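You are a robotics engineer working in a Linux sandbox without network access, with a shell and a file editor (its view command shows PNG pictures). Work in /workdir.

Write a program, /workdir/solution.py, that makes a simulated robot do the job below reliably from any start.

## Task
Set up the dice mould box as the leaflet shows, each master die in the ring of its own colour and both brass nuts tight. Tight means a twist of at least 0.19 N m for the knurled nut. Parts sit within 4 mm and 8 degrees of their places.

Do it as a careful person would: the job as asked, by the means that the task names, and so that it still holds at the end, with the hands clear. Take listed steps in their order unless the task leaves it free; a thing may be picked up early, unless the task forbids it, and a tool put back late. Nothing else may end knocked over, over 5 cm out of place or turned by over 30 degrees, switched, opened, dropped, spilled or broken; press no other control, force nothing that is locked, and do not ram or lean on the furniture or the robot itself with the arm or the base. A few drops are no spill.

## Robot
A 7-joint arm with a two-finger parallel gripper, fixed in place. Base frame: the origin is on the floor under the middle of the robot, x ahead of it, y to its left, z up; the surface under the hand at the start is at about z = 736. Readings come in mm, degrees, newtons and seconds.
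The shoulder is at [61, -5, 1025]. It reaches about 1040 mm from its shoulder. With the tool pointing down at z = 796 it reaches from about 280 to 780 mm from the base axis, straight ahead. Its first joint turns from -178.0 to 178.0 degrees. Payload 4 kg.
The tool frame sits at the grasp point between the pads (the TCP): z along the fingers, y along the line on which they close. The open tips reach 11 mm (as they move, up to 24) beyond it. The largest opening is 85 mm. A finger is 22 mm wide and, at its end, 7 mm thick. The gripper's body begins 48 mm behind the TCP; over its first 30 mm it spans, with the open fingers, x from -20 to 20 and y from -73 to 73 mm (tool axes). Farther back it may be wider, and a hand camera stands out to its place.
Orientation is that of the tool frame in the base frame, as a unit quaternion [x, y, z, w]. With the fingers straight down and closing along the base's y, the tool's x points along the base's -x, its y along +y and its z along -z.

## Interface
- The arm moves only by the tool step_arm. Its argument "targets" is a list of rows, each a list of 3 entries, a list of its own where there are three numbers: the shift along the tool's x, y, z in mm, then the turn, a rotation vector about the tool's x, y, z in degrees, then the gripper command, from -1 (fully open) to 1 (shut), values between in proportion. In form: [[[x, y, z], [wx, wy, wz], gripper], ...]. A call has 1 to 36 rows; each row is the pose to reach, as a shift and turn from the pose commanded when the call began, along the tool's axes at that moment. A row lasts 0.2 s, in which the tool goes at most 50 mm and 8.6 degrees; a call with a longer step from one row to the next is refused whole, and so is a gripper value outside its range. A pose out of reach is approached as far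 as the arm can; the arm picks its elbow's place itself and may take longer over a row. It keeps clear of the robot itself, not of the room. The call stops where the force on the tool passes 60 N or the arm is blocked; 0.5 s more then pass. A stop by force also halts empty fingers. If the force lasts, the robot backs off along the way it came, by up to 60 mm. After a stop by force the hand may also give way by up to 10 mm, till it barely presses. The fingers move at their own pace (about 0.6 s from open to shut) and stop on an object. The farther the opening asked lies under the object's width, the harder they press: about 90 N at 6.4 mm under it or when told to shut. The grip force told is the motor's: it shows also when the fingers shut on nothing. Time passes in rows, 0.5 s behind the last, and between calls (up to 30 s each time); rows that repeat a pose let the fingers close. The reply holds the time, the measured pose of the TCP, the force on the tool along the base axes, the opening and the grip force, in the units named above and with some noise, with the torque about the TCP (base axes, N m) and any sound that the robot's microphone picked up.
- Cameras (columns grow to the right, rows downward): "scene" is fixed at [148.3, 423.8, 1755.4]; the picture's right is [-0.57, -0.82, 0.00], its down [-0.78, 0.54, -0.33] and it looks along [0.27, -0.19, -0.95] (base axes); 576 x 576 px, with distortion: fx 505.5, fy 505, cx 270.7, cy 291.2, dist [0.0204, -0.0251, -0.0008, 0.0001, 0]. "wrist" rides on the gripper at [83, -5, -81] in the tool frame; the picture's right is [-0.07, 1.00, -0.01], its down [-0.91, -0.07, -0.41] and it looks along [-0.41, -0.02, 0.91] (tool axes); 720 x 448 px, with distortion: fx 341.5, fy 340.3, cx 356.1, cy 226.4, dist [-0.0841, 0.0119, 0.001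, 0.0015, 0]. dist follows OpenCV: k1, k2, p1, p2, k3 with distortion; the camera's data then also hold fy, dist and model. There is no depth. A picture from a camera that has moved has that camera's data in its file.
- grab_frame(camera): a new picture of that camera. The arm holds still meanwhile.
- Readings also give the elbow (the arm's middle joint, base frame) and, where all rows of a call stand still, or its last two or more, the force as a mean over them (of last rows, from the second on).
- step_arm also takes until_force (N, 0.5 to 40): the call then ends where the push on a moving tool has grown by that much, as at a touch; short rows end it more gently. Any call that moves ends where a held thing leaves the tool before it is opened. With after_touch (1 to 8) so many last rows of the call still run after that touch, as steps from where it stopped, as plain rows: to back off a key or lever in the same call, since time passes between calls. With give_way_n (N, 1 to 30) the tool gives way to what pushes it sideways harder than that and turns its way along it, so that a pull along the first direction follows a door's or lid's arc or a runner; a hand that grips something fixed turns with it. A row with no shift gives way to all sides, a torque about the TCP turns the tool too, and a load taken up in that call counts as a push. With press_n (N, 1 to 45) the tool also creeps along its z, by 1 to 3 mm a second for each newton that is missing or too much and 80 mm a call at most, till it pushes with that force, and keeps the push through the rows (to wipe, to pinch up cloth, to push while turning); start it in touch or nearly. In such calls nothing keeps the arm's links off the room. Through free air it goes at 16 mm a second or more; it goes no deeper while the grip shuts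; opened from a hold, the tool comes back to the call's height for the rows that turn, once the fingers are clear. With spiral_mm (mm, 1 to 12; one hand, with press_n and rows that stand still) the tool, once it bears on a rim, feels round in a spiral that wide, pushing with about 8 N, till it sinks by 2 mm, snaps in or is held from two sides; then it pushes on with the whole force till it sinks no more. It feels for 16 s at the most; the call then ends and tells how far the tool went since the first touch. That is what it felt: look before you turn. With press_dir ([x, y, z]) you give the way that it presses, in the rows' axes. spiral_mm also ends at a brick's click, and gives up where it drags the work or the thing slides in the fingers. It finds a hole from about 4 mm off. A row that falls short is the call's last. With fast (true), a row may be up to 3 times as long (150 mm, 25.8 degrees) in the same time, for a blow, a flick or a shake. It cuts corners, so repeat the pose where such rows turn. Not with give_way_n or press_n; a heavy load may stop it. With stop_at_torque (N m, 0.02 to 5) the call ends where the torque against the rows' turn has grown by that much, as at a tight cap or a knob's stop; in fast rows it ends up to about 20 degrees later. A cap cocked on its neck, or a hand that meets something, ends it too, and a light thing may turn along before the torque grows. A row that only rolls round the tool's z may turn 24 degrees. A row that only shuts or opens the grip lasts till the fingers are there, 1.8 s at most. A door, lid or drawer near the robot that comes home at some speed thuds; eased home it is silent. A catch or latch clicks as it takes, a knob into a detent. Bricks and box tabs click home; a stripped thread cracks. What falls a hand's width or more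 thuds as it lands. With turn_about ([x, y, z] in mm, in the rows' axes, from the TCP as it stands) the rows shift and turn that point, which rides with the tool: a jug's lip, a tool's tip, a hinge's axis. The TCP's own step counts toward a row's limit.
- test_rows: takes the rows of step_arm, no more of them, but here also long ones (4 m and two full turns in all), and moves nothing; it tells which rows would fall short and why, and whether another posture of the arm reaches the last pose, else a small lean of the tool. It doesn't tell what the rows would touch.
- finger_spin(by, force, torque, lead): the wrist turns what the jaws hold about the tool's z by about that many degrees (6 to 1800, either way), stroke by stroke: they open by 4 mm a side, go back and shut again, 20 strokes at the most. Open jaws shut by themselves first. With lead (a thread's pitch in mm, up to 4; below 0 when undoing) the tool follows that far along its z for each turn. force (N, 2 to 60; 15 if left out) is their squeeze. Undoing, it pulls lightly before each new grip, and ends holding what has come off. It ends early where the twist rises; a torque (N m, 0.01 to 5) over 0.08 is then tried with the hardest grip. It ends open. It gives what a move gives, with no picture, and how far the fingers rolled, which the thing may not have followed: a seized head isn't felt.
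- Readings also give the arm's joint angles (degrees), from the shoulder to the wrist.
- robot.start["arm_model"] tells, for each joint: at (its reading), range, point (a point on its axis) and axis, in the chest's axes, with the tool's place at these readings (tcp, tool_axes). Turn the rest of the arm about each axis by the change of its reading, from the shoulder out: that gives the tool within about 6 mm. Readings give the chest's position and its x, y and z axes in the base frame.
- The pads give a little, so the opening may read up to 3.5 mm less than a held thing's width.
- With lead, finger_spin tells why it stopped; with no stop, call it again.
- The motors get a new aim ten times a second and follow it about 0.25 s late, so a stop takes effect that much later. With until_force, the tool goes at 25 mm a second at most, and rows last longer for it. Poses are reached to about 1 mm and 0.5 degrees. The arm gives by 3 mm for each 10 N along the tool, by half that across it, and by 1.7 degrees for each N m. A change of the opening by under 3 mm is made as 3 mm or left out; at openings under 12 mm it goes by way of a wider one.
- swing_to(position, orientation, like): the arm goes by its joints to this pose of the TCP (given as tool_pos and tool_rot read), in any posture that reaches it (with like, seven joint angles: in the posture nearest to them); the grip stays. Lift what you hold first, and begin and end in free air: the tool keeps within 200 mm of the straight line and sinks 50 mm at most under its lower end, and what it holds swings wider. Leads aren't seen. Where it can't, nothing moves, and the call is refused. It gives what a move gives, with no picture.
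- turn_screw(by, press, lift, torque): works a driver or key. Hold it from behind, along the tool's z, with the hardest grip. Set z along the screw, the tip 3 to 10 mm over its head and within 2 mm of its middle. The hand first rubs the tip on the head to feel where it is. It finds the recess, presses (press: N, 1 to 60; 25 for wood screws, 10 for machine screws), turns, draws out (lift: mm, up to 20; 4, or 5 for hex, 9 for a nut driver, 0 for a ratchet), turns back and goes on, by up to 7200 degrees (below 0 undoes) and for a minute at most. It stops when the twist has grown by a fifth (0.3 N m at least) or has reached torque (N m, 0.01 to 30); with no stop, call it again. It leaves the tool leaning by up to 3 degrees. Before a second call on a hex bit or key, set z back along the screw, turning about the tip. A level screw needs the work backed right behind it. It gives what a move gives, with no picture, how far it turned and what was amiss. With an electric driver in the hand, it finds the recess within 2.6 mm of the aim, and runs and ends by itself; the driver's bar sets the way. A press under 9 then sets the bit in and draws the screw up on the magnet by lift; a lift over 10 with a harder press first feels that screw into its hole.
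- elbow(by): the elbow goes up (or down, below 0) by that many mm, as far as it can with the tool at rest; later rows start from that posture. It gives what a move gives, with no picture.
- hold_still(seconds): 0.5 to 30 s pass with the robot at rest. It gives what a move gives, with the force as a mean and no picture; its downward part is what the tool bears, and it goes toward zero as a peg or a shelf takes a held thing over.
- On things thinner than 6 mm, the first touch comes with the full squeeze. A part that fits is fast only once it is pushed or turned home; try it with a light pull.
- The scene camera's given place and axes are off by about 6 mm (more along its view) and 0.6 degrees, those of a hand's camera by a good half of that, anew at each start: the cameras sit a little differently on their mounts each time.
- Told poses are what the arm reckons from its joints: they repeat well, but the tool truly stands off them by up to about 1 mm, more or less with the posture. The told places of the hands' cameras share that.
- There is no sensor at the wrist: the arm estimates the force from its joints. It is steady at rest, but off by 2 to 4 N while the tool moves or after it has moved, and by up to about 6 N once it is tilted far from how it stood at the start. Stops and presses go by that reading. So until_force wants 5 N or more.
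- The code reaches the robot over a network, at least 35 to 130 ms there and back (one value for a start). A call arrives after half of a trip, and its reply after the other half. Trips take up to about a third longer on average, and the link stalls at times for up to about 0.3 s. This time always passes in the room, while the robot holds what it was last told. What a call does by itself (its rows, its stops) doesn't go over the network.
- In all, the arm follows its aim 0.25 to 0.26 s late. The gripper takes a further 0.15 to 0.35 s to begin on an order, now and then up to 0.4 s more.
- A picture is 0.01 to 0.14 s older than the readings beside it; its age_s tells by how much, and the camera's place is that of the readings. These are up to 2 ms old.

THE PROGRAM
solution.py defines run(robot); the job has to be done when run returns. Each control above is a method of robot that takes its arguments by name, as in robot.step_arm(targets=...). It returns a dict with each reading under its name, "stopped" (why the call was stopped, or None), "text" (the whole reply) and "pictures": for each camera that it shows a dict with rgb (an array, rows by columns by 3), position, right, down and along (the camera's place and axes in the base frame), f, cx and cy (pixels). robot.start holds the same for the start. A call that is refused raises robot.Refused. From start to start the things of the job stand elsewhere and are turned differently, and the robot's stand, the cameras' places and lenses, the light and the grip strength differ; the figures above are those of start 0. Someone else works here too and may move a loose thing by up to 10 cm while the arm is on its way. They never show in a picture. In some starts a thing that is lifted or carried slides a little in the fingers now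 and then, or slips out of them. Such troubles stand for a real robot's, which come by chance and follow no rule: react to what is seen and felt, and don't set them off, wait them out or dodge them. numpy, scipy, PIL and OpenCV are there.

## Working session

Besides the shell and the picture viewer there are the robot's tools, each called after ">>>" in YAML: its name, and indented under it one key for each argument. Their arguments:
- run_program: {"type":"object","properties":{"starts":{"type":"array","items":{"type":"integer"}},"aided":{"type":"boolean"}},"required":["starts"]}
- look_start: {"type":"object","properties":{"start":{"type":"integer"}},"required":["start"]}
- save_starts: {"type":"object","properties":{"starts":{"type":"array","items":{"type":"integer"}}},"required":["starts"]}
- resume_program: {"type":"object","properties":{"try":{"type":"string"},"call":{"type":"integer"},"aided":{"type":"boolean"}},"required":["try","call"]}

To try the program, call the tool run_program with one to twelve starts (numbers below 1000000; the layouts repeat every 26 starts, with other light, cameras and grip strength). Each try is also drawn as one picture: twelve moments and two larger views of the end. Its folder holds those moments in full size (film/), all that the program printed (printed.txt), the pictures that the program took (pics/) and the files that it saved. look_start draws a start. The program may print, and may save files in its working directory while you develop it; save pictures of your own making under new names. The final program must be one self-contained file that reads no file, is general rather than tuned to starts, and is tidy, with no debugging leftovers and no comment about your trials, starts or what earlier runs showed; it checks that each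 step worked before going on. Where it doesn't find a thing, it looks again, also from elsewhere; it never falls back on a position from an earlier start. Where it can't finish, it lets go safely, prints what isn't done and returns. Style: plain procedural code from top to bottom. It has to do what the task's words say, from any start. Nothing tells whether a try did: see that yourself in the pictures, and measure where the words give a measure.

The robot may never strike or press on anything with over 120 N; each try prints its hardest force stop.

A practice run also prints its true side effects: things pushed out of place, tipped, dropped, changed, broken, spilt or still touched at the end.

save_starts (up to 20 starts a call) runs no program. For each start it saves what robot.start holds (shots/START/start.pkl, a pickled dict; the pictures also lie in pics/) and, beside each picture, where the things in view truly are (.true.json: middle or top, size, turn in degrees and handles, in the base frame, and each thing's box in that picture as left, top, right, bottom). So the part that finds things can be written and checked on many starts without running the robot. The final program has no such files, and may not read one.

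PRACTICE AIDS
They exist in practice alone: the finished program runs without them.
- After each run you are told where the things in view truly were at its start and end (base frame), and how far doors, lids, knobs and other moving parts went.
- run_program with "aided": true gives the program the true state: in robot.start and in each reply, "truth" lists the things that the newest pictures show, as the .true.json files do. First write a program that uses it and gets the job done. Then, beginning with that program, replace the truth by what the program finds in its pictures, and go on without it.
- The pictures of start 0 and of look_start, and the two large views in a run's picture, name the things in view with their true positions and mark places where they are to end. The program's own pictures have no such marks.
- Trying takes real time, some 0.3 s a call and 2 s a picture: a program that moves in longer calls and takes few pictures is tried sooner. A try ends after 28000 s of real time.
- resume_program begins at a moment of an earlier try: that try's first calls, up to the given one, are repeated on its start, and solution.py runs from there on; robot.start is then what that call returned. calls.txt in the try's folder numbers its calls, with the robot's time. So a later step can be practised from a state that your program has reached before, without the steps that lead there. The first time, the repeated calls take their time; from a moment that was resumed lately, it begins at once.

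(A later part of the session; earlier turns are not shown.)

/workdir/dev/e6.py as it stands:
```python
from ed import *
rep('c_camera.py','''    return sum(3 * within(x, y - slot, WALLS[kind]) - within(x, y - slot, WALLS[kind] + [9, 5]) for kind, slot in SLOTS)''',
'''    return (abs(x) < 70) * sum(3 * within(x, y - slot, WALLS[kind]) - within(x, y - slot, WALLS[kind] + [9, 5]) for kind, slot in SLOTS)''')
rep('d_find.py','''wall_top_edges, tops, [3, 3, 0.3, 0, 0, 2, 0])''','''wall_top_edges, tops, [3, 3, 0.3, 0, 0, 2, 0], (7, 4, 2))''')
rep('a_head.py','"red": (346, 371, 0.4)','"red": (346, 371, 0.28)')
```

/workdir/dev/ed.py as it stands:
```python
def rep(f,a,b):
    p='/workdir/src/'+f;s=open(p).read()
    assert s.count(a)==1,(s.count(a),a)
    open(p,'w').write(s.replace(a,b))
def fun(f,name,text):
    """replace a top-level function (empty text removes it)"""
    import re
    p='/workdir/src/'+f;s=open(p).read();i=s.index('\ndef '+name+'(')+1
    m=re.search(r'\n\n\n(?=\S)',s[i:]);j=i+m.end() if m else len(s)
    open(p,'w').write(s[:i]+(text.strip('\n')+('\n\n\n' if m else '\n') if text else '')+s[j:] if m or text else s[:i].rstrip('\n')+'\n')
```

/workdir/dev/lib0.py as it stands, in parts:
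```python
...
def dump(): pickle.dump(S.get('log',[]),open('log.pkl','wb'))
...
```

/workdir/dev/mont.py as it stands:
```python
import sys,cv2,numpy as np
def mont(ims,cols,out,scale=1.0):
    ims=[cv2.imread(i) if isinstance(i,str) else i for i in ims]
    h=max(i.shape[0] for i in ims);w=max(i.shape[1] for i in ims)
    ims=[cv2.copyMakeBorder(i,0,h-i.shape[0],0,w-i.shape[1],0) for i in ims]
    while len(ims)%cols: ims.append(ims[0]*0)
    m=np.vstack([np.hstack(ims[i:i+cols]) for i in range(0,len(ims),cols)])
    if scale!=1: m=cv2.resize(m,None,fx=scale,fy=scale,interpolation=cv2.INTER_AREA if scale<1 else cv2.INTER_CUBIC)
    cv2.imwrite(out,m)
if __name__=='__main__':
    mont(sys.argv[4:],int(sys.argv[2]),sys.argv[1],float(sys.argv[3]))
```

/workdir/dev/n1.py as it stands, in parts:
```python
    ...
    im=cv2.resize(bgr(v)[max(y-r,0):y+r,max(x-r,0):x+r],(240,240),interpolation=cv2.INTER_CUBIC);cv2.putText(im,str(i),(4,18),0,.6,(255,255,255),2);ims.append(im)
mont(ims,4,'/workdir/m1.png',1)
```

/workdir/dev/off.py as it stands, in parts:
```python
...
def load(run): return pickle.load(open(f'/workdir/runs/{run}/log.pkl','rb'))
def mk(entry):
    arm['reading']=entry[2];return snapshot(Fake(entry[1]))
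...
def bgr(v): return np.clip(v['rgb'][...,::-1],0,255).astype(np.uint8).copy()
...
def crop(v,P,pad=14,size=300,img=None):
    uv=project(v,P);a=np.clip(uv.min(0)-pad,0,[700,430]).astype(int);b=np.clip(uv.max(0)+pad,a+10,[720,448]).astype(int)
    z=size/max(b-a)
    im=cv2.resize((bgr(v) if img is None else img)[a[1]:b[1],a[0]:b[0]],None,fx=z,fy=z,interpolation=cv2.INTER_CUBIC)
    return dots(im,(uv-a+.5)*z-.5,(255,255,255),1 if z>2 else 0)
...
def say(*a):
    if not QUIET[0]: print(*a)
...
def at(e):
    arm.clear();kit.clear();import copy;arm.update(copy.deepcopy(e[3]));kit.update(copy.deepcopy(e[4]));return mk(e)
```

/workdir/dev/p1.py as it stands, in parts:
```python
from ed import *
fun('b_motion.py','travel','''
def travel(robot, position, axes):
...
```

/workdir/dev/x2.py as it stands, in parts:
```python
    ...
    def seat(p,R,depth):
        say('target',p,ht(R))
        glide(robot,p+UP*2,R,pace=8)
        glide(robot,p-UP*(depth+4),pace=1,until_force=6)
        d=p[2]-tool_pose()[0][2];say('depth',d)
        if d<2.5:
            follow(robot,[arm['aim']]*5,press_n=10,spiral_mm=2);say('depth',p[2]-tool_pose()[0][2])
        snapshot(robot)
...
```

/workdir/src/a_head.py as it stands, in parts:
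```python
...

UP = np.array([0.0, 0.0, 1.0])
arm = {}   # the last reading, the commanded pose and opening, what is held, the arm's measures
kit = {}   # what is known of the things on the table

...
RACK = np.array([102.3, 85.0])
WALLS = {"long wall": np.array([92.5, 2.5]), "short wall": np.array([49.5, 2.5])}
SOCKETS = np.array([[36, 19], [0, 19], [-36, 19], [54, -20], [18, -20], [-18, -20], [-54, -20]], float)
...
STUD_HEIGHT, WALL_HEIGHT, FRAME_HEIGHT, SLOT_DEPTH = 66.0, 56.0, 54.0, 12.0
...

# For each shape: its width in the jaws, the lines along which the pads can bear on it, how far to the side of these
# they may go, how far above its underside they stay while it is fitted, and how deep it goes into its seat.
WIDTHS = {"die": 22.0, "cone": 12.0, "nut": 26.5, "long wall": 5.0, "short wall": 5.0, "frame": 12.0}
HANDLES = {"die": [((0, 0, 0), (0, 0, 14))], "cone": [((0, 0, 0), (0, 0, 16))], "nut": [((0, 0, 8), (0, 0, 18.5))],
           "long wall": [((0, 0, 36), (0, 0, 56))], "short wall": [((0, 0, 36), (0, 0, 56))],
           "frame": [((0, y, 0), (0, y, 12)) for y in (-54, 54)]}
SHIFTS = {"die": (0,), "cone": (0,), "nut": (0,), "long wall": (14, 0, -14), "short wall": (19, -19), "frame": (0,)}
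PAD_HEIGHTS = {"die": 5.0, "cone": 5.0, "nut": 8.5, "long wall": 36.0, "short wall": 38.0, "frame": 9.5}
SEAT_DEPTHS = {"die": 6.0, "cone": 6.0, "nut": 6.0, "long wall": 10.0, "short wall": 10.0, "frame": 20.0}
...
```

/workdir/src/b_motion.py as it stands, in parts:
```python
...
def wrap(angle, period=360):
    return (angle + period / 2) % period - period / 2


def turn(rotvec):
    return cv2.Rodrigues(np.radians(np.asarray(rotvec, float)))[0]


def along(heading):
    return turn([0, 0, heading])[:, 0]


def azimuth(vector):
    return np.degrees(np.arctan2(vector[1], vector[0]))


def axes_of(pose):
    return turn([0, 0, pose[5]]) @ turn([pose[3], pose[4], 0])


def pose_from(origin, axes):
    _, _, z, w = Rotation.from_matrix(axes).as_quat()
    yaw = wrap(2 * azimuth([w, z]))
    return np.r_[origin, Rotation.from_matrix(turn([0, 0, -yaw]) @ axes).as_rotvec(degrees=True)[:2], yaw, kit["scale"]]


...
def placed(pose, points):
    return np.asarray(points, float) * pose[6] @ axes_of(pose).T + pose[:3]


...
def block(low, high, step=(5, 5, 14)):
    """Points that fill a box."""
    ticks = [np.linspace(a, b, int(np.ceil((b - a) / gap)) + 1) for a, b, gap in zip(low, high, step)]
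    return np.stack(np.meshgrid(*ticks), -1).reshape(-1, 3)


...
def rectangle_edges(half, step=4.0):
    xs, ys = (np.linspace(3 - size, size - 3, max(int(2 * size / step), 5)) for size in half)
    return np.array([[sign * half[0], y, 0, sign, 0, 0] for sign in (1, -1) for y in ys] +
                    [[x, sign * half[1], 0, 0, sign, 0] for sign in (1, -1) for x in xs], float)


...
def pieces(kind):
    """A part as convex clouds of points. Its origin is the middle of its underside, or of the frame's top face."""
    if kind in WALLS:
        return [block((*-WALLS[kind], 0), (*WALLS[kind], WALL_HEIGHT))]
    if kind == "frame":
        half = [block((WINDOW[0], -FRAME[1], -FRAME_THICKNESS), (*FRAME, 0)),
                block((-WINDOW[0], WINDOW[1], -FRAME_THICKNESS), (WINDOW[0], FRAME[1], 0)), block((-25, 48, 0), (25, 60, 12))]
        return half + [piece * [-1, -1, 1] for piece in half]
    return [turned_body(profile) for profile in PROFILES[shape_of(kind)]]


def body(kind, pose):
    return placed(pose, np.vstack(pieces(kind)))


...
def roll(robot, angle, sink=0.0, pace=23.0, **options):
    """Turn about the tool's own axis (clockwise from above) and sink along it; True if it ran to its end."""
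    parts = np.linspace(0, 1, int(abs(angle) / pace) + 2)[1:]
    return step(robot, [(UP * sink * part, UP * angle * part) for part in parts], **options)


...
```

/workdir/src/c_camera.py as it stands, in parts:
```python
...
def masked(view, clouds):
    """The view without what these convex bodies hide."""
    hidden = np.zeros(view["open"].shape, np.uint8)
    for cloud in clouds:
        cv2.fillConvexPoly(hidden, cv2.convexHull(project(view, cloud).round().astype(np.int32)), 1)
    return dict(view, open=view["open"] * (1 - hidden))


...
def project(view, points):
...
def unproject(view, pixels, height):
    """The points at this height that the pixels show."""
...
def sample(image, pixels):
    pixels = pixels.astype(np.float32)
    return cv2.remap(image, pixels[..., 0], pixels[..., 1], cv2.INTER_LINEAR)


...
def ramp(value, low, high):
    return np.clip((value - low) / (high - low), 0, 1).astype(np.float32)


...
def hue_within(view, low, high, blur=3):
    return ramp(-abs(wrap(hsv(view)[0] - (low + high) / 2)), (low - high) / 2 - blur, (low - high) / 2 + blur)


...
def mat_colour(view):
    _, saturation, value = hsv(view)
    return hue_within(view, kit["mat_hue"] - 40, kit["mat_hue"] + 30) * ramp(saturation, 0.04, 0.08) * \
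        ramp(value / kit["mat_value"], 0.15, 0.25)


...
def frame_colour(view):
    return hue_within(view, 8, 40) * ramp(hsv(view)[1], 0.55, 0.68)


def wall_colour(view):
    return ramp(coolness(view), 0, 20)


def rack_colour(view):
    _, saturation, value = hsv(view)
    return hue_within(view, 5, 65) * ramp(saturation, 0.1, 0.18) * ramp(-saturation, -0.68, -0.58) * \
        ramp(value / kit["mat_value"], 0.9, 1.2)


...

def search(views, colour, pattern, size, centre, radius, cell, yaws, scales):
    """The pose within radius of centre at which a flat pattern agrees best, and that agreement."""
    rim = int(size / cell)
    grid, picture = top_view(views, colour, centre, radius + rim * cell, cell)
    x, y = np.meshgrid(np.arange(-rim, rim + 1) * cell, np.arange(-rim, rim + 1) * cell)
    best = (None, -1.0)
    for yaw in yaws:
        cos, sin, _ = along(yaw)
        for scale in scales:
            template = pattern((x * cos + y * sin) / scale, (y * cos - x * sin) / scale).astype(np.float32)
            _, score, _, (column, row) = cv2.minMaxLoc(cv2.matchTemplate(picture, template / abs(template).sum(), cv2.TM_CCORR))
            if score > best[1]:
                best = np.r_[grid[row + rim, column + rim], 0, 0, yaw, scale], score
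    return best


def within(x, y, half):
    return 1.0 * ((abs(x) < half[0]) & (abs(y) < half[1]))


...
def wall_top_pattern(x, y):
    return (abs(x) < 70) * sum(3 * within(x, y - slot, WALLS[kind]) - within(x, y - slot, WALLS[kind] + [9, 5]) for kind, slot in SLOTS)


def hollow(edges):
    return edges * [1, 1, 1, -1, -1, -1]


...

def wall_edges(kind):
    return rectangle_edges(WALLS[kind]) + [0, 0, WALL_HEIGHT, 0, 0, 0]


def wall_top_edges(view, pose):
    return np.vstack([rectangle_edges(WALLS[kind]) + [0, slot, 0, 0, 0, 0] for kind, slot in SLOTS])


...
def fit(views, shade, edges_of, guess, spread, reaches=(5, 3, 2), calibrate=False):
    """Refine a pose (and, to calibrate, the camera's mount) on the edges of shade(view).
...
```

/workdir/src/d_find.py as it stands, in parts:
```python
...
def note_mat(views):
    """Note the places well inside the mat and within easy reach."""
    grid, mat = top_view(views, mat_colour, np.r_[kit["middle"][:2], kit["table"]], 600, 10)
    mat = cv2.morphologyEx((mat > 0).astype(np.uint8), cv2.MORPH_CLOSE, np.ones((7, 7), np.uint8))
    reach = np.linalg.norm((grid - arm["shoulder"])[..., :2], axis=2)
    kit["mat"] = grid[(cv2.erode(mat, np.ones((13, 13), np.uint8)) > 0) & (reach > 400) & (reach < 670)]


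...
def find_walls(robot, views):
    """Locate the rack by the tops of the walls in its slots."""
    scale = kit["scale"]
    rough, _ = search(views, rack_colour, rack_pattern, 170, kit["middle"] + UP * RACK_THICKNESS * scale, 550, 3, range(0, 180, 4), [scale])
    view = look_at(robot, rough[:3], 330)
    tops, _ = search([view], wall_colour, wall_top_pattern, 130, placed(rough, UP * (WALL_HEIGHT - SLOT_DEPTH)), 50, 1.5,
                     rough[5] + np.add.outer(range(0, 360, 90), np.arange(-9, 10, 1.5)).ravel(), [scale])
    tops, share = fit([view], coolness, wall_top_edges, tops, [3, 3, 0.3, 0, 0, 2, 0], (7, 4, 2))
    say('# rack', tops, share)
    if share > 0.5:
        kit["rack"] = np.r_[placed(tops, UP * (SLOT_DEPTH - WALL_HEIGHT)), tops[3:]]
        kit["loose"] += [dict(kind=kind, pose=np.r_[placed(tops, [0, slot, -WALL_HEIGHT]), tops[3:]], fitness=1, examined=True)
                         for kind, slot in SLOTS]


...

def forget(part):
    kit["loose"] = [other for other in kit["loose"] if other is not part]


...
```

>>> run_program:
  starts: [101,103,106,108,109]
  aided: true

```text
start 101: the program ran to its end; ended at 299 s after 124 calls; force stops 0; side effects: mould wall2 was dropped, not set down; picture: runs/025_start101/film.png
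truly, at the start (base frame, mm): mould plate middle [284.0, -437.0, 782.0], turned 4.0 degrees; four-sided master die middle [220.0, -311.0, 757.0], turned -12.0 degrees; six-sided master die middle [621.0, -238.0, 762.0], turned 54.0 degrees; eight-sided master die middle [434.0, -734.0, 761.0], turned 10.0 degrees; ten-sided master die middle [494.0, -448.0, 760.0], turned 85.0 degrees; percentile master die middle [571.0, -318.0, 760.0], turned 135.0 degrees; twelve-sided master die middle [664.0, -489.0, 760.0], turned -41.0 degrees; twenty-sided master die middle [525.0, -530.0, 761.0], turned -120.0 degrees; register cone middle [600.0, -598.0, 750.0], turned 11.0 degrees; register cone middle [452.0, -596.0, 750.0], turned 151.0 degrees; register cone middle [527.0, -435.0, 750.0], turned -131.0 degrees; register cone middle [477.0, -554.0, 750.0], turned -126.0 degrees; short mould wall middle [-6.0, -472.0, 771.0], turned -177.0 degrees; short mould wall middle [-3.0, -514.0, 771.0], turned -177.0 degrees; long mould wall middle [-1.0, -556.0, 771.0], turned -177.0 degrees; long mould wall middle [1.0, -598.0, 771.0], turned -177.0 degrees
truly, at the end (base frame, mm): mould plate middle [284.0, -437.0, 782.0], turned 4.0 degrees; four-sided master die middle [220.0, -311.0, 757.0], turned -12.0 degrees; six-sided master die middle [621.0, -238.0, 762.0], turned 54.0 degrees; eight-sided master die middle [434.0, -734.0, 761.0], turned 10.0 degrees; ten-sided master die middle [494.0, -448.0, 760.0], turned 85.0 degrees; percentile master die middle [571.0, -318.0, 760.0], turned 135.0 degrees; twelve-sided master die middle [664.0, -489.0, 760.0], turned -41.0 degrees; twenty-sided master die middle [525.0, -530.0, 761.0], turned -120.0 degrees; register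 cone middle [600.0, -598.0, 750.0], turned 11.0 degrees; register cone middle [452.0, -596.0, 750.0], turned 151.0 degrees; register cone middle [527.0, -435.0, 750.0], turned -131.0 degrees; register cone middle [477.0, -554.0, 750.0], turned -126.0 degrees; short mould wall middle [107.0, -579.0, 772.0], turned 105.0 degrees; short mould wall middle [374.0, -429.0, 776.0], turned -86.0 degrees; long mould wall middle [127.0, -507.0, 747.0], turned -87.0 degrees; long mould wall middle [0.0, -599.0, 772.0], turned -177.0 degrees
real 267

start 103: the program ran to its end; ended at 290 s after 119 calls; force stops 0; side effects: mould wall3 was dropped, not set down; picture: runs/025_start103/film.png
truly, at the start (base frame, mm): mould plate middle [551.0, -58.0, 778.0], turned -80.0 degrees; four-sided master die middle [759.0, 357.0, 754.0], turned 127.0 degrees; six-sided master die middle [830.0, 126.0, 758.0], turned 45.0 degrees; eight-sided master die middle [577.0, 342.0, 757.0], turned -5.0 degrees; ten-sided master die middle [400.0, 125.0, 757.0], turned 136.0 degrees; percentile master die middle [492.0, 389.0, 757.0], turned 114.0 degrees; twelve-sided master die middle [594.0, 142.0, 757.0], turned -113.0 degrees; twenty-sided master die middle [831.0, 275.0, 758.0], turned -96.0 degrees; register cone middle [863.0, 105.0, 747.0], turned -81.0 degrees; register cone middle [388.0, 167.0, 747.0], turned -114.0 degrees; register cone middle [674.0, 151.0, 747.0], turned -167.0 degrees; register cone middle [420.0, 35.0, 747.0], turned 154.0 degrees; short mould wall middle [529.0, -299.0, 768.0], turned -90.0 degrees; short mould wall middle [570.0, -298.0, 768.0], turned -90.0 degrees; long mould wall middle [612.0, -298.0, 768.0], turned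 -90.0 degrees; long mould wall middle [654.0, -298.0, 768.0], turned -90.0 degrees
truly, at the end (base frame, mm): mould plate middle [551.0, -58.0, 778.0], turned -80.0 degrees; four-sided master die middle [759.0, 357.0, 754.0], turned 127.0 degrees; six-sided master die middle [830.0, 126.0, 758.0], turned 45.0 degrees; eight-sided master die middle [577.0, 342.0, 757.0], turned -5.0 degrees; ten-sided master die middle [400.0, 125.0, 757.0], turned 136.0 degrees; percentile master die middle [492.0, 389.0, 757.0], turned 114.0 degrees; twelve-sided master die middle [594.0, 142.0, 757.0], turned -113.0 degrees; twenty-sided master die middle [831.0, 275.0, 758.0], turned -96.0 degrees; register cone middle [863.0, 105.0, 747.0], turned -81.0 degrees; register cone middle [388.0, 167.0, 747.0], turned -114.0 degrees; register cone middle [674.0, 151.0, 747.0], turned -167.0 degrees; register cone middle [420.0, 35.0, 747.0], turned 154.0 degrees; short mould wall middle [544.0, 12.0, 757.0], turned -24.0 degrees; short mould wall middle [574.0, -301.0, 780.0], turned -77.0 degrees; long mould wall middle [498.0, -67.0, 772.0], turned -80.0 degrees; long mould wall middle [654.0, -294.0, 774.0], turned -90.0 degrees
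real 256

start 106: the program ran to its end; ended at 293 s after 128 calls; force stops 0; side effects: mould wall3 was dropped, not set down; picture: runs/025_start106/film.png
truly, at the start (base frame, mm): mould plate middle [299.0, -520.0, 771.0], turned -137.0 degrees; four-sided master die middle [323.0, -321.0, 748.0], turned -157.0 degrees; six-sided master die middle [694.0, -329.0, 753.0], turned 176.0 degrees; eight-sided master die middle [587.0, -280.0, 752.0], turned 119.0 degrees; ten-sided master die middle [425.0, -394.0, 751.0], turned 71.0 degrees; percentile master die middle [535.0, -253.0, 751.0], turned 152.0 degrees; twelve-sided master die middle [179.0, -468.0, 751.0], turned 174.0 degrees; twenty-sided master die middle [570.0, -156.0, 752.0], turned 155.0 degrees; register cone middle [562.0, -469.0, 742.0], turned 83.0 degrees; register cone middle [634.0, -551.0, 742.0], turned 167.0 degrees; register cone middle [442.0, -326.0, 742.0], turned 64.0 degrees; register cone middle [373.0, -280.0, 742.0], turned -165.0 degrees; short mould wall middle [62.0, -641.0, 762.0], turned -142.0 degrees; short mould wall middle [87.0, -672.0, 762.0], turned -142.0 degrees; long mould wall middle [111.0, -703.0, 762.0], turned -142.0 degrees; long mould wall middle [136.0, -734.0, 762.0], turned -142.0 degrees
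truly, at the end (base frame, mm): mould plate middle [299.0, -520.0, 771.0], turned -137.0 degrees; four-sided master die middle [323.0, -321.0, 748.0], turned -157.0 degrees; six-sided master die middle [694.0, -329.0, 753.0], turned 176.0 degrees; eight-sided master die middle [587.0, -280.0, 752.0], turned 119.0 degrees; ten-sided master die middle [425.0, -394.0, 751.0], turned 71.0 degrees; percentile master die middle [535.0, -253.0, 751.0], turned 152.0 degrees; twelve-sided master die middle [179.0, -468.0, 751.0], turned 174.0 degrees; twenty-sided master die middle [570.0, -156.0, 752.0], turned 155.0 degrees; register cone middle [562.0, -469.0, 742.0], turned 83.0 degrees; register cone middle [634.0, -551.0, 742.0], turned 167.0 degrees; register cone middle [442.0, -326.0, 742.0], turned 64.0 degrees; register cone middle [373.0, -280.0, 742.0], turned -165.0 degrees; short mould wall middle [361.0, -464.0, 766.0], turned -47.0 degrees; short mould wall middle [169.0, -646.0, 749.0], turned -128.0 degrees; long mould wall middle [178.0, -539.0, 751.0], turned -137.0 degrees; long mould wall middle [169.0, -776.0, 734.0], turned -142.0 degrees
real 260

start 108: the program crashed; ended at 76 s after 40 calls; force stops 0; side effects: none; picture: runs/025_start108/film.png
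truly, at the start (base frame, mm): mould plate middle [550.0, 137.0, 791.0], turned -81.0 degrees; four-sided master die middle [536.0, 360.0, 766.0], turned -168.0 degrees; six-sided master die middle [564.0, 544.0, 771.0], turned -30.0 degrees; eight-sided master die middle [388.0, 153.0, 770.0], turned 157.0 degrees; ten-sided master die middle [506.0, 440.0, 769.0], turned 136.0 degrees; percentile master die middle [700.0, 437.0, 769.0], turned 161.0 degrees; twelve-sided master die middle [435.0, 585.0, 770.0], turned -128.0 degrees; twenty-sided master die middle [484.0, 532.0, 770.0], turned 66.0 degrees; register cone middle [588.0, 348.0, 760.0], turned -140.0 degrees; register cone middle [458.0, 346.0, 760.0], turned 173.0 degrees; register cone middle [603.0, 435.0, 760.0], turned 176.0 degrees; register cone middle [448.0, 395.0, 760.0], turned 4.0 degrees; short mould wall middle [517.0, -142.0, 781.0], turned -86.0 degrees; short mould wall middle [560.0, -139.0, 781.0], turned -86.0 degrees; long mould wall middle [603.0, -136.0, 781.0], turned -86.0 degrees; long mould wall middle [646.0, -133.0, 781.0], turned -86.0 degrees
truly, at the end (base frame, mm): mould plate middle [550.0, 137.0, 791.0], turned -81.0 degrees; four-sided master die middle [536.0, 360.0, 766.0], turned -168.0 degrees; six-sided master die middle [564.0, 544.0, 771.0], turned -30.0 degrees; eight-sided master die middle [388.0, 153.0, 770.0], turned 157.0 degrees; ten-sided master die middle [506.0, 440.0, 769.0], turned 136.0 degrees; percentile master die middle [700.0, 437.0, 769.0], turned 161.0 degrees; twelve-sided master die middle [435.0, 585.0, 770.0], turned -128.0 degrees; twenty-sided master die middle [484.0, 532.0, 770.0], turned 66.0 degrees; register cone middle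 [588.0, 348.0, 760.0], turned -140.0 degrees; register cone middle [458.0, 346.0, 760.0], turned 173.0 degrees; register cone middle [603.0, 435.0, 760.0], turned 176.0 degrees; register cone middle [448.0, 395.0, 760.0], turned 4.0 degrees; short mould wall middle [517.0, -142.0, 781.0], turned -86.0 degrees; short mould wall middle [560.0, -139.0, 781.0], turned -86.0 degrees; long mould wall middle [603.0, -136.0, 781.0], turned -86.0 degrees; long mould wall middle [646.0, -133.0, 781.0], turned -86.0 degrees
real 82
Traceback (most recent call last):
  File "solution.py", line 1548, in run
    try: job(Spy(robot))
         ~~~^^^^^^^^^^^^
  File "solution.py", line 1503, in run
    part=[p for p in kit['loose'] if p['kind']==kind][0]
         ~~~~~~~~~~~~~~~~~~~~~~~~~~~~~~~~~~~~~~~~~~~~^^^
IndexError: list index out of range

start 109: the program ran to its end; ended at 253 s after 112 calls; force stops 0; side effects: none; picture: runs/025_start109/film.png
truly, at the start (base frame, mm): mould plate middle [566.0, 193.0, 773.0], turned -71.0 degrees; four-sided master die middle [364.0, 417.0, 750.0], turned -88.0 degrees; six-sided master die middle [595.0, 430.0, 754.0], turned 166.0 degrees; eight-sided master die middle [564.0, 490.0, 754.0], turned -155.0 degrees; ten-sided master die middle [696.0, 353.0, 753.0], turned -175.0 degrees; percentile master die middle [641.0, 493.0, 753.0], turned 92.0 degrees; twelve-sided master die middle [580.0, 609.0, 753.0], turned 15.0 degrees; twenty-sided master die middle [548.0, 444.0, 754.0], turned -135.0 degrees; register cone middle [434.0, 196.0, 744.0], turned 59.0 degrees; register cone middle [562.0, 352.0, 744.0], turned 126.0 degrees; register cone middle [402.0, 166.0, 744.0], turned -47.0 degrees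; register cone middle [553.0, 409.0, 744.0], turned 86.0 degrees; short mould wall middle [580.0, -108.0, 764.0], turned -83.0 degrees; short mould wall middle [619.0, -104.0, 764.0], turned -83.0 degrees; long mould wall middle [658.0, -99.0, 764.0], turned -83.0 degrees; long mould wall middle [697.0, -94.0, 764.0], turned -83.0 degrees
truly, at the end (base frame, mm): mould plate middle [566.0, 193.0, 773.0], turned -71.0 degrees; four-sided master die middle [364.0, 417.0, 750.0], turned -88.0 degrees; six-sided master die middle [595.0, 430.0, 754.0], turned 166.0 degrees; eight-sided master die middle [564.0, 490.0, 754.0], turned -155.0 degrees; ten-sided master die middle [696.0, 353.0, 753.0], turned -175.0 degrees; percentile master die middle [641.0, 493.0, 753.0], turned 92.0 degrees; twelve-sided master die middle [580.0, 609.0, 753.0], turned 15.0 degrees; twenty-sided master die middle [548.0, 444.0, 754.0], turned -135.0 degrees; register cone middle [434.0, 196.0, 744.0], turned 59.0 degrees; register cone middle [562.0, 352.0, 744.0], turned 126.0 degrees; register cone middle [402.0, 166.0, 744.0], turned -47.0 degrees; register cone middle [553.0, 409.0, 744.0], turned 86.0 degrees; short mould wall middle [537.0, 272.0, 767.0], turned 19.0 degrees; short mould wall middle [619.0, -104.0, 764.0], turned -83.0 degrees; long mould wall middle [565.0, 137.0, 753.0], turned 75.0 degrees; long mould wall middle [697.0, -95.0, 764.0], turned -83.0 degrees
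real 232
```

```bash
cd /workdir && grep -h "# rack" runs/025_start108/trace.txt runs/022_start108/trace.txt; grep -E "DROP|SETBACK" runs/025*/trace.txt | cut -c9-100; cd dev; cat > w1.py <<'E'
from off import *
D=[]
for n in (101,103,106,109):
    L=load(f'025_start{n}')
    for i,e in enumerate(L):
        if e[0]=='look_at' and i+2<len(L): D.append((n,L[i:i+3]))
pickle.dump(D,open('walls.pkl','wb'));ims=[]
for k,(n,E) in enumerate(D):
    v=at(E[0]);im=bgr(v)[60:380,180:540].copy();cv2.putText(im,str(k),(4,18),0,.6,(255,255,255),2);ims.append(im)
    print(k,n,[(t['name'][0],t['centre'],t['yaw'],t['tilt']) for t in E[0][1]['truth'] if 'wall' in t['name'] and t['tilt']])
mont(ims,4,'/workdir/m1.png',1)
E
python3 w1.py
```

```text
# rack [ 581.56 -144.12  809.86    0.      0.     93.66    1.03] 0.09090909090909091
# rack [ 581.17 -137.81  809.76    0.      0.     93.67    1.03] 0.9929577464788732
_start101/trace.txt:# DROP long wall 0 [   0.47 -598.14  803.58]
_start101/trace.txt:# DROP long wall 2 [ 138.52 -509.52  853.92]
_start101/trace.txt:# DROP short wall 1 [ 375.03 -429.38  797.99]
_start101/trace.txt:# DROP short wall 3 [ 109.78 -451.79  852.31]
_start103/trace.txt:# DROP long wall 0 [ 654.53 -298.1   806.21]
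_start103/trace.txt:# DROP long wall 1 [499.18 -66.62 812.  ]
_start103/trace.txt:# DROP short wall 2 [ 568.67 -278.01  849.71]
_start103/trace.txt:# DROP short wall 3 [531.58  -8.35 848.71]
_start106/trace.txt:# DROP long wall 0 [ 135.57 -732.22  832.46]
_start106/trace.txt:# DROP long wall 3 [ 207.08 -568.4   848.72]
_start106/trace.txt:# DROP short wall 2 [ 130.56 -641.66  847.35]
_start106/trace.txt:# DROP short wall 1 [ 361.99 -461.69  842.23]
_start109/trace.txt:# DROP long wall 0 [696.99 -96.44 773.64]
_start109/trace.txt:# DROP long wall 3 [540.02 118.68 850.76]
_start109/trace.txt:# SETBACK it slipped out of the fingers
_start109/trace.txt:# DROP short wall 1 [538.99 272.55 786.51]
0 101 []
1 101 []
2 101 []
3 101 [('s', [107.0, -579.0, 772.0], 105.0, 32), ('l', [127.0, -507.0, 747.0], -87.0, 78), ('l', [0.0, -599.0, 772.0], -177.0, 1)]
4 103 [('l', [654.0, -294.0, 774.0], -90.0, 4)]
5 103 [('l', [654.0, -294.0, 774.0], -90.0, 4)]
6 103 [('l', [654.0, -294.0, 774.0], -90.0, 4)]
7 103 [('s', [544.0, 12.0, 757.0], -24.0, 90), ('l', [498.0, -67.0, 772.0], -80.0, 3), ('l', [654.0, -294.0, 774.0], -90.0, 4)]
8 106 [('l', [169.0, -776.0, 734.0], -142.0, 90)]
9 106 [('l', [178.0, -541.0, 751.0], -135.0, 94), ('l', [169.0, -776.0, 734.0], -142.0, 90)]
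10 106 [('s', [169.0, -646.0, 749.0], -128.0, 90), ('l', [178.0, -539.0, 751.0], -137.0, 94), ('l', [169.0, -776.0, 734.0], -142.0, 90)]
11 106 [('s', [361.0, -464.0, 766.0], -47.0, 3), ('s', [169.0, -646.0, 749.0], -128.0, 90), ('l', [178.0, -539.0, 751.0], -137.0, 94), ('l', [169.0, -776.0, 734.0], -142.0, 90)]
12 109 []
13 109 [('l', [565.0, 137.0, 753.0], 75.0, 90)]
14 109 [('l', [565.0, 137.0, 753.0], 75.0, 90)]
```

View /workdir/m1.png

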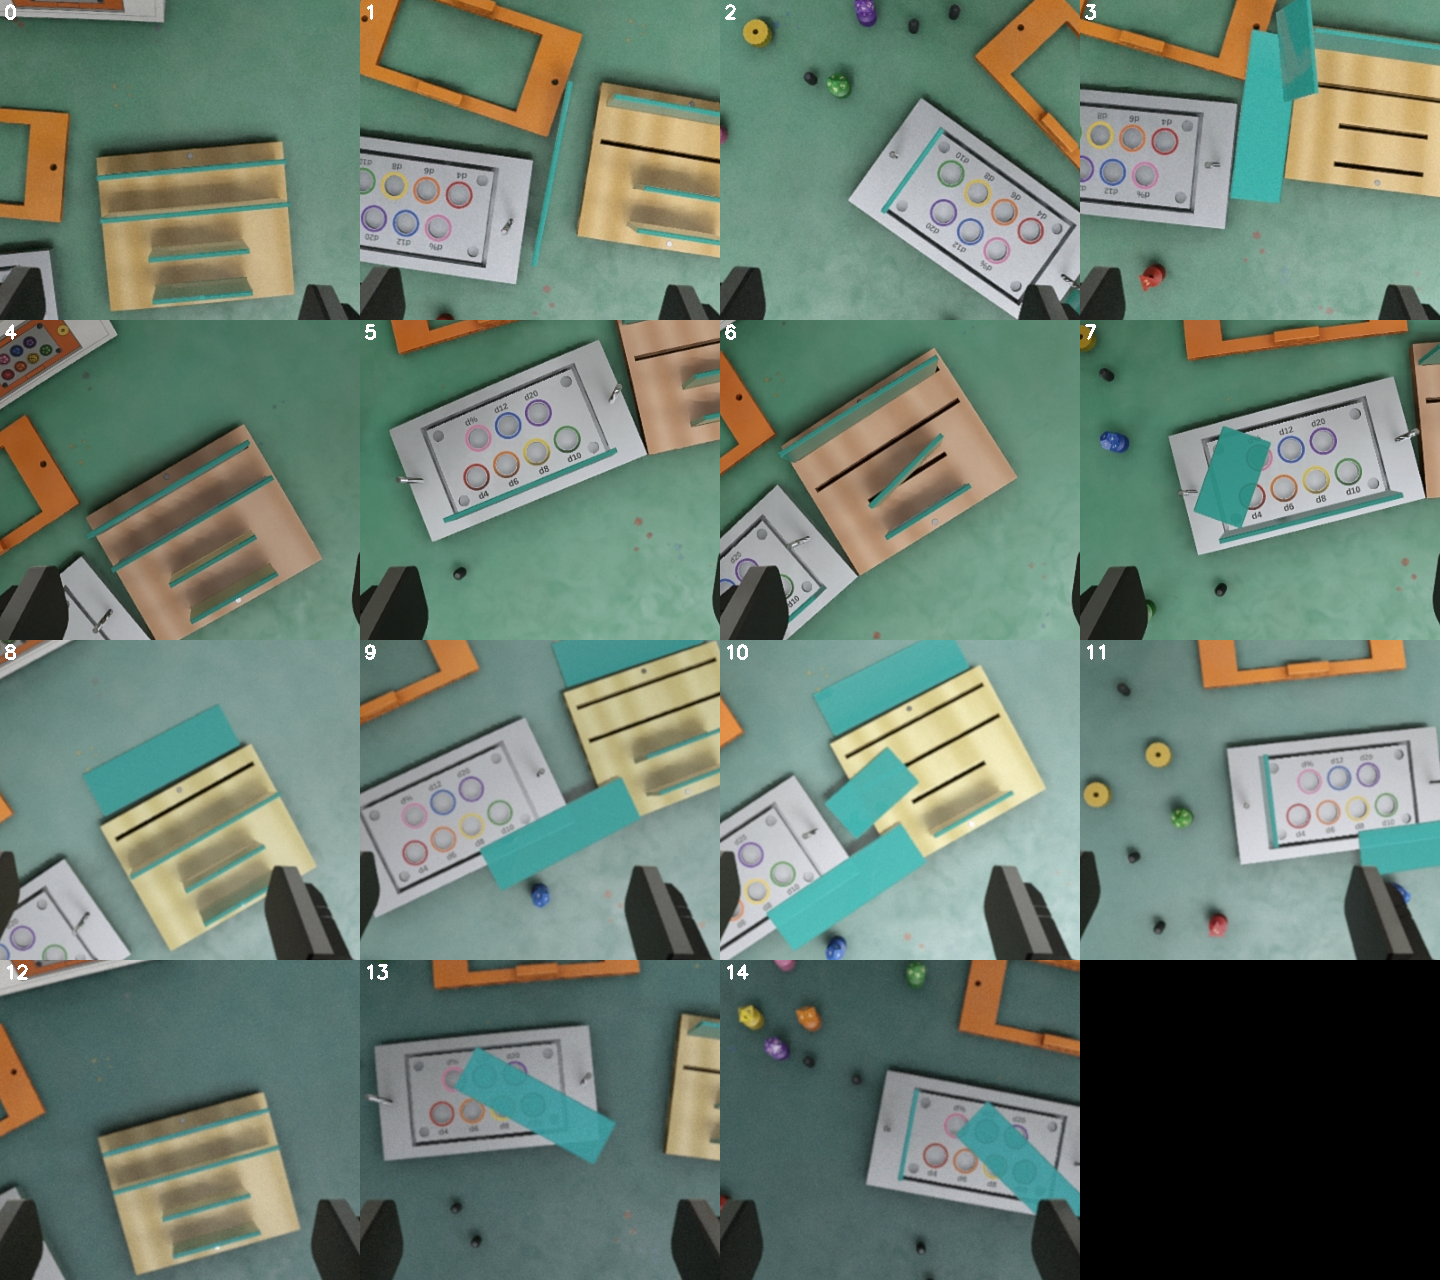

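```bash
cd /workdir/dev && cat > w2.py <<'E'
from off import *
import os
for d in sorted(glob.glob('/workdir/runs/022*'))+['/workdir/runs/020_start105','/workdir/runs/016_start0','/workdir/runs/016_start3','/workdir/runs/016_start6']:
    L=load(d.split('/')[-1]);k=next((e for e in L if 'rack' in e[4]),None)
    e=[e for e in L if 'find_walls' in e[0] or 'find_rack' in e[0]]
    if not k or not e: continue
    at(k);v=mk(e[0]);del L
    P=np.vstack([placed(p['pose'],block((-40,0,56),(40,0,56))) for p in kit['loose'] if p['kind'] in WALLS])
    c=np.median(sample(v['rgb'],project(v,P)[None])[0],0);m=kit['mat_rgb']
    im=cv2.GaussianBlur(v['rgb'],(0,0),.8);f=(im[...,2]-im[...,0])/(im[...,2]+im[...,0]+10)
    M=cv2.erode((mat_colour(v)>.8).astype(np.uint8),np.ones((15,15),np.uint8))>0
    print(d[-8:],'wall',c,'%.2f'%((c[2]-c[0])/(c[2]+c[0]+10)),'mat',m,'%.2f'%((m[2]-m[0])/(m[2]+m[0]+10)),np.quantile(f[M],[.01,.5,.99]))
E
python3 w2.py
```

```text
start101 wall [ 64.22 158.36 149.44] 0.38 mat [ 87.31 126.05 106.84] 0.10 [0.06 0.08 0.11]
start102 wall [ 78.23 162.92 148.72] 0.30 mat [ 99.62 141.27 120.28] 0.09 [0.05 0.07 0.12]
start103 wall [ 49.52 132.09 119.4 ] 0.39 mat [ 76.86 121.8   98.87] 0.12 [0.06 0.09 0.14]
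start104 wall [ 52.6  125.21 127.07] 0.39 mat [ 69.2  106.87 102.82] 0.18 [0.11 0.17 0.22]
start106 wall [ 79.15 158.73 150.73] 0.30 mat [116.34 146.83 139.65] 0.09 [0.05 0.07 0.1 ]
start108 wall [ 77.26 172.54 170.79] 0.36 mat [100.98 142.09 111.37] 0.05 [0.01 0.03 0.06]
start109 wall [ 76.13 149.57 147.23] 0.30 mat [70.32 96.82 93.49] 0.13 [0.08 0.12 0.16]
start110 wall [ 48.   118.45 111.17] 0.37 mat [63.95 91.92 69.72] 0.04 [0.01 0.03 0.05]
start111 wall [ 71.77 156.41 149.96] 0.34 mat [ 79.22 112.    93.93] 0.08 [0.02 0.07 0.09]
start112 wall [ 73.09 153.66 145.51] 0.32 mat [ 89.41 118.79 116.33] 0.12 [0.07 0.11 0.14]
start105 wall [ 59.56 136.61 120.4 ] 0.32 mat [ 80.41 113.95  97.68] 0.09 [0.05 0.08 0.12]
```

```bash
cd /workdir/dev && cat > p2.py <<'E'
from ed import *
# walls: origin in the middle
rep('a_head.py','''WALLS = {"long wall": np.array([92.5, 2.5]), "short wall": np.array([49.5, 2.5])}''','''WALLS = {"long wall": np.array([92.5, 2.5, 28.0]), "short wall": np.array([49.5, 2.5, 28.0])}''')
rep('a_head.py','''# For each shape: its width in the jaws, the lines along which the pads can bear on it, how far to the side of these
# they may go, how far above its underside they stay while it is fitted, and how deep it goes into its seat.''','''# For each shape: its width in the jaws, the lines along which the pads can bear on it, how far above its underside
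# they stay while it is fitted, and how deep it goes into its seat.''')
rep('a_head.py','''           "long wall": [((0, 0, 36), (0, 0, 56))], "short wall": [((0, 0, 36), (0, 0, 56))],
''','''           "long wall": [((x, 0, 8), (x, 0, 28)) for x in (0, 35, -35, 70, -70)],
           "short wall": [((x, 0, 8), (x, 0, 28)) for x in (19, -19, 36, -36)],
''')
rep('a_head.py','''SHIFTS = {"die": (0,), "cone": (0,), "nut": (0,), "long wall": (14, 0, -14), "short wall": (19, -19), "frame": (0,)}
''','')
rep('b_motion.py','''Its origin is the middle of its underside, or of the frame's top face."""
    if kind in WALLS:
        return [block((*-WALLS[kind], 0), (*WALLS[kind], WALL_HEIGHT))]''','''Its origin is the middle of a wall, of the frame's top face or of a round part's foot."""
    if kind in WALLS:
        return [block(-WALLS[kind], WALLS[kind], (5, 5, 7))]''')
fun('c_camera.py','wall_colour','''
def wall_colour(view):
    red, _, blue = cv2.split(cv2.GaussianBlur(view["rgb"], (0, 0), 0.8))
    mat_red, _, mat_blue = kit["mat_rgb"]
    return hue_within(view, 140, 200) * ramp((blue - red) / (blue + red + 10) - (mat_blue - mat_red) / (mat_blue + mat_red + 10), 0.03, 0.13)
''')
fun('c_camera.py','top_view','''
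def top_view(views, colour, centre, half, cell, slope=LEVEL):
    """How much of a colour lies in a plane round centre: 1 for all, -1 for none, 0 where unseen."""
    steps = np.arange(-half, half + cell / 2, cell)
    grid = np.stack(np.meshgrid(steps, steps), -1) @ slope.T[:2] + centre
    total, seen = 0, 0
    for view in views:
        pixels = project(view, grid)
        total = total + sample((2 * colour(view) - 1) * view["open"], pixels)
        seen = seen + sample(view["open"], pixels)
    return grid, total / np.maximum(seen, 1)
''')
rep('a_head.py','UP = np.array([0.0, 0.0, 1.0])\n','UP = np.array([0.0, 0.0, 1.0])\nLEVEL = np.eye(3)\n')
rep('c_camera.py','cell, yaws, scales):','cell, yaws, scales, slope=LEVEL):')
rep('c_camera.py','radius + rim * cell, cell)','radius + rim * cell, cell, slope)')
rep('c_camera.py','np.r_[grid[row + rim, column + rim], 0, 0, yaw, scale], score','np.r_[pose_from(grid[row + rim, column + rim], slope @ turn(UP * yaw))[:6], scale], score')
fun('c_camera.py','wall_edges','''
def wall_edges(kind, pose):
    """The outline of the face that a wall turns upward, as rows of point, normal and tangent."""
    rise = axes_of(pose)[2] * [1, 3, 1]
    face = np.roll(LEVEL, 2 - abs(rise).argmax(), axis=0) * np.sign(rise[abs(rise).argmax()])
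    half = abs(face @ WALLS[kind])
    points, normals = np.hsplit(rectangle_edges(half[:2]), 2)
    return np.hstack([(points + UP * half[2]) @ face, normals @ face, np.cross(normals, UP) @ face])
''')
rep('c_camera.py','rectangle_edges(WALLS[kind]) + [0, slot','rectangle_edges(WALLS[kind][:2]) + [0, slot')
rep('c_camera.py','WALLS[kind] + [9, 5])','WALLS[kind] + [9, 5, 0])')
rep('c_camera.py','''def hollow(''','''def face_pattern(half):
    rim = min(3 + half.min(), 12)
    return lambda x, y: within(x, y, half) * np.prod(1 + rim / half) - within(x, y, half + rim)


def hollow(''')
rep('d_find.py','[0, slot, -WALL_HEIGHT])','[0, slot, -WALL_HEIGHT / 2])')
rep('d_find.py','tops, [3, 3, 0.3, 0, 0, 2, 0], (7, 4, 2))','tops, [3, 3, 0.3, 0, 0, 2, 0], (9, 6, 4, 2))')
rep('d_find.py','''def forget(part):''','''def match_face(views, pattern, middle, heights, slopes, cell):
    """The pose near middle, at one of these heights above the table and of these slopes, at which a pattern agrees best."""
    def best(centre, radius, slopes, yaws):
        return max((search(views, lambda view: view["share"], pattern, 145, np.r_[centre[:2], kit["table"] + height * kit["scale"]],
                           radius, cell, yaws, [kit["scale"]], slope) for height in heights for slope in slopes), key=lambda match: match[1])
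    pose, _ = best(middle, 90, [LEVEL], np.arange(0, 180, 1.5 * cell))
    return best(pose, 30, slopes, pose[5] + cell * np.arange(-4, 5))


def match_flat(views, kind, middle):
    """The pose of a wall or of the frame near middle, however it stands, lies or leans; None if it is not there."""
    slopes = [LEVEL] + [turn(along(side) * angle) for angle in (14, 30, 50) for side in range(0, 360, 45 if angle < 20 else 30)]
    views = [dict(view, share=flat_colour(view, kind)) for view in views]
    if kind == "frame":
        rough, agreement = match_face(views, frame_pattern, middle, range(8, 96, 12), slopes, 4)
        pose, share = fit(views, warmth, frame_edges, rough, [8, 8, 8, 8, 8, 4, 0], (16, 12, 8, 5, 3, 2))
    else:
        matches = []
        for attitude, lifts, leans, cell in ((LEVEL, range(0, 25, 4), [LEVEL], 2), (turn([0, 90, 0]), [0], [LEVEL], 2),
                                             (turn([90, 0, 0]), range(0, 73, 12), slopes, 4)):
            half = abs(attitude @ WALLS[kind])
            face, agreement = match_face(views, face_pattern(half[:2]), middle, 2 * half[2] + np.array(lifts), leans, cell)
            matches.append((pose_from(placed(face, -UP * half[2]), axes_of(face) @ attitude), agreement))
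        say('# faces', np.array([match[1] for match in matches]))
        rough, agreement = max(matches, key=lambda match: match[1])
        leeway = 0 if abs(axes_of(rough)[2, 1]) < 0.1 else 8
        pose, share = fit(views, coolness, lambda view, pose: wall_edges(kind, rough), rough, [8, 8, 8, leeway, 8, 4, 0], (12, 8, 5, 3, 2))
    say('# flat', kind, pose[:6], 'agree %.2f share %.2f' % (agreement, share))
    return pose if agreement + share > 0.9 else None


def forget(part):''')
rep('c_camera.py','''def rack_colour(''','''def flat_colour(view, kind):
    return frame_colour(view) if kind == "frame" else wall_colour(view)


def rack_colour(''')
E
python3 p2.py; cat > w3.py <<'E'
from off import *
import off
D=pickle.load(open('walls.pkl','rb'));ims=[];known=[];last=None
kinds=['long wall']*2+['short wall']*2;kinds=kinds*3+['long wall']*2+['short wall']
for k,(n,E) in enumerate(D):
    if n!=last: known=[];last=n
    at(E[0]);kind=kinds[k]
    for p in kit['loose']:
        if p['kind'] in WALLS: p['pose'][2]+=28*kit['scale']
    hide=[body(p['kind'],p['pose']) for p in kit['loose']+known if p['kind'] in WALLS]
    V=[masked(mk(e),hide) for e in E]
    m=(wall_colour(V[0])*cv2.erode(V[0]['open'],np.ones((5,5),np.uint8))>.5).astype(np.uint8)
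    _,_,st,c=cv2.connectedComponentsWithStats(m);mid=unproject(V[0],c[1+st[1:,4].argmax()],kit['table']+30)[0]
    t=time.time();pose=match_flat(V,kind,mid)
    if pose is None: print(k,'NONE');continue
    T=min([x for e in E for x in e[1]['truth'] if 'wall' in x['name']],key=lambda x:np.linalg.norm(x['centre']-pose[:3]))
    print(k,'err',pose[:3]-T['centre'],'yaw %.1f'%wrap(azimuth(axes_of(pose)[:,0])-T['yaw'],180),'tilt %.1f'%np.degrees(np.arccos(axes_of(pose)[2,2])),T['tilt'],'pitch %.1f'%np.degrees(axes_of(pose)[2,0]),'%.1fs'%(time.time()-t))
    known.append(dict(kind=kind,pose=pose))
    ims.append(crop(V[1],placed(pose,wall_edges(kind,pose)[:,:3])))
mont(ims,5,'/workdir/m1.png',1)
E
python3 w3.py | sed 's/# flat.*agree/agree/' | paste - - -
```

```text
# faces [0.73 0.26 0.19]	agree 0.73 share 0.99	0 err [-0.11  0.11 -0.65] yaw 0.2 tilt 0.2 0 pitch -0.2 2.7s
# faces [0.67 0.35 0.35]	agree 0.67 share 0.99	1 err [ 0.5   1.07 -0.57] yaw 0.1 tilt 0.1 0 pitch -0.1 2.8s
# faces [0.68 0.19 0.3 ]	agree 0.68 share 0.99	2 err [ 0.3   1.35 -1.39] yaw 0.4 tilt 0.2 0 pitch 0.2 2.8s
# faces [0.46 0.48 0.7 ]	agree 0.70 share 0.54	3 err [-1.52 44.02 -2.03] yaw -0.6 tilt 79.6 78 pitch 1.0 2.8s
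# faces [0.68 0.37 0.17]	agree 0.68 share 0.74	4 err [-0.32  0.42 -0.17] yaw 0.3 tilt 3.9 4 pitch 3.9 2.8s
# faces [0.61 0.32 0.35]	agree 0.61 share 0.85	5 err [ 0.11  0.36 -0.34] yaw 0.1 tilt 0.1 0 pitch -0.1 2.8s
# faces [0.63 0.42 0.26]	agree 0.63 share 0.88	6 err [-0.49 -0.29 -0.67] yaw 0.0 tilt 0.2 0 pitch -0.2 2.8s
# faces [0.45 0.26 0.88]	agree 0.88 share 1.00	7 err [ 0.75 -0.17 -2.33] yaw 0.1 tilt 89.2 90 pitch -1.0 2.9s
# faces [0.44 0.23 0.88]	agree 0.88 share 0.88	8 err [ 1.    0.55 -0.8 ] yaw -0.3 tilt 89.4 90 pitch -0.4 2.9s
# faces [0.27 0.38 0.88]	agree 0.88 share 0.85	9 err [ 1.33  0.79 -2.6 ] yaw 0.1 tilt 84.2 94 pitch -0.2 2.9s
# faces [0.41 0.36 0.9 ]	agree 0.90 share 0.97	10 err [ 1.28  0.34 -2.38] yaw -0.2 tilt 88.8 90 pitch -0.2 2.8s
# faces [0.69 0.35 0.29]	agree 0.69 share 0.91	11 err [ 0.14 -0.68 -3.04] yaw 0.4 tilt 0.3 3 pitch 0.3 2.8s
# faces [0.55 0.36 0.2 ]	agree 0.55 share 0.85	12 err [ 0.83 -0.34 -2.75] yaw -0.5 tilt 0.2 0 pitch -0.2 2.8s
# faces [0.24 0.23 0.9 ]	agree 0.90 share 0.80	13 err [ 0.86 -0.02 -1.68] yaw 0.5 tilt 90.3 90 pitch 1.0 2.8s
# faces [0.66 0.43 0.42]	agree 0.66 share 0.99	14 err [-0.01 -0.54 -1.46] yaw 0.1 tilt 0.3 0 pitch -0.3 2.9s
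```

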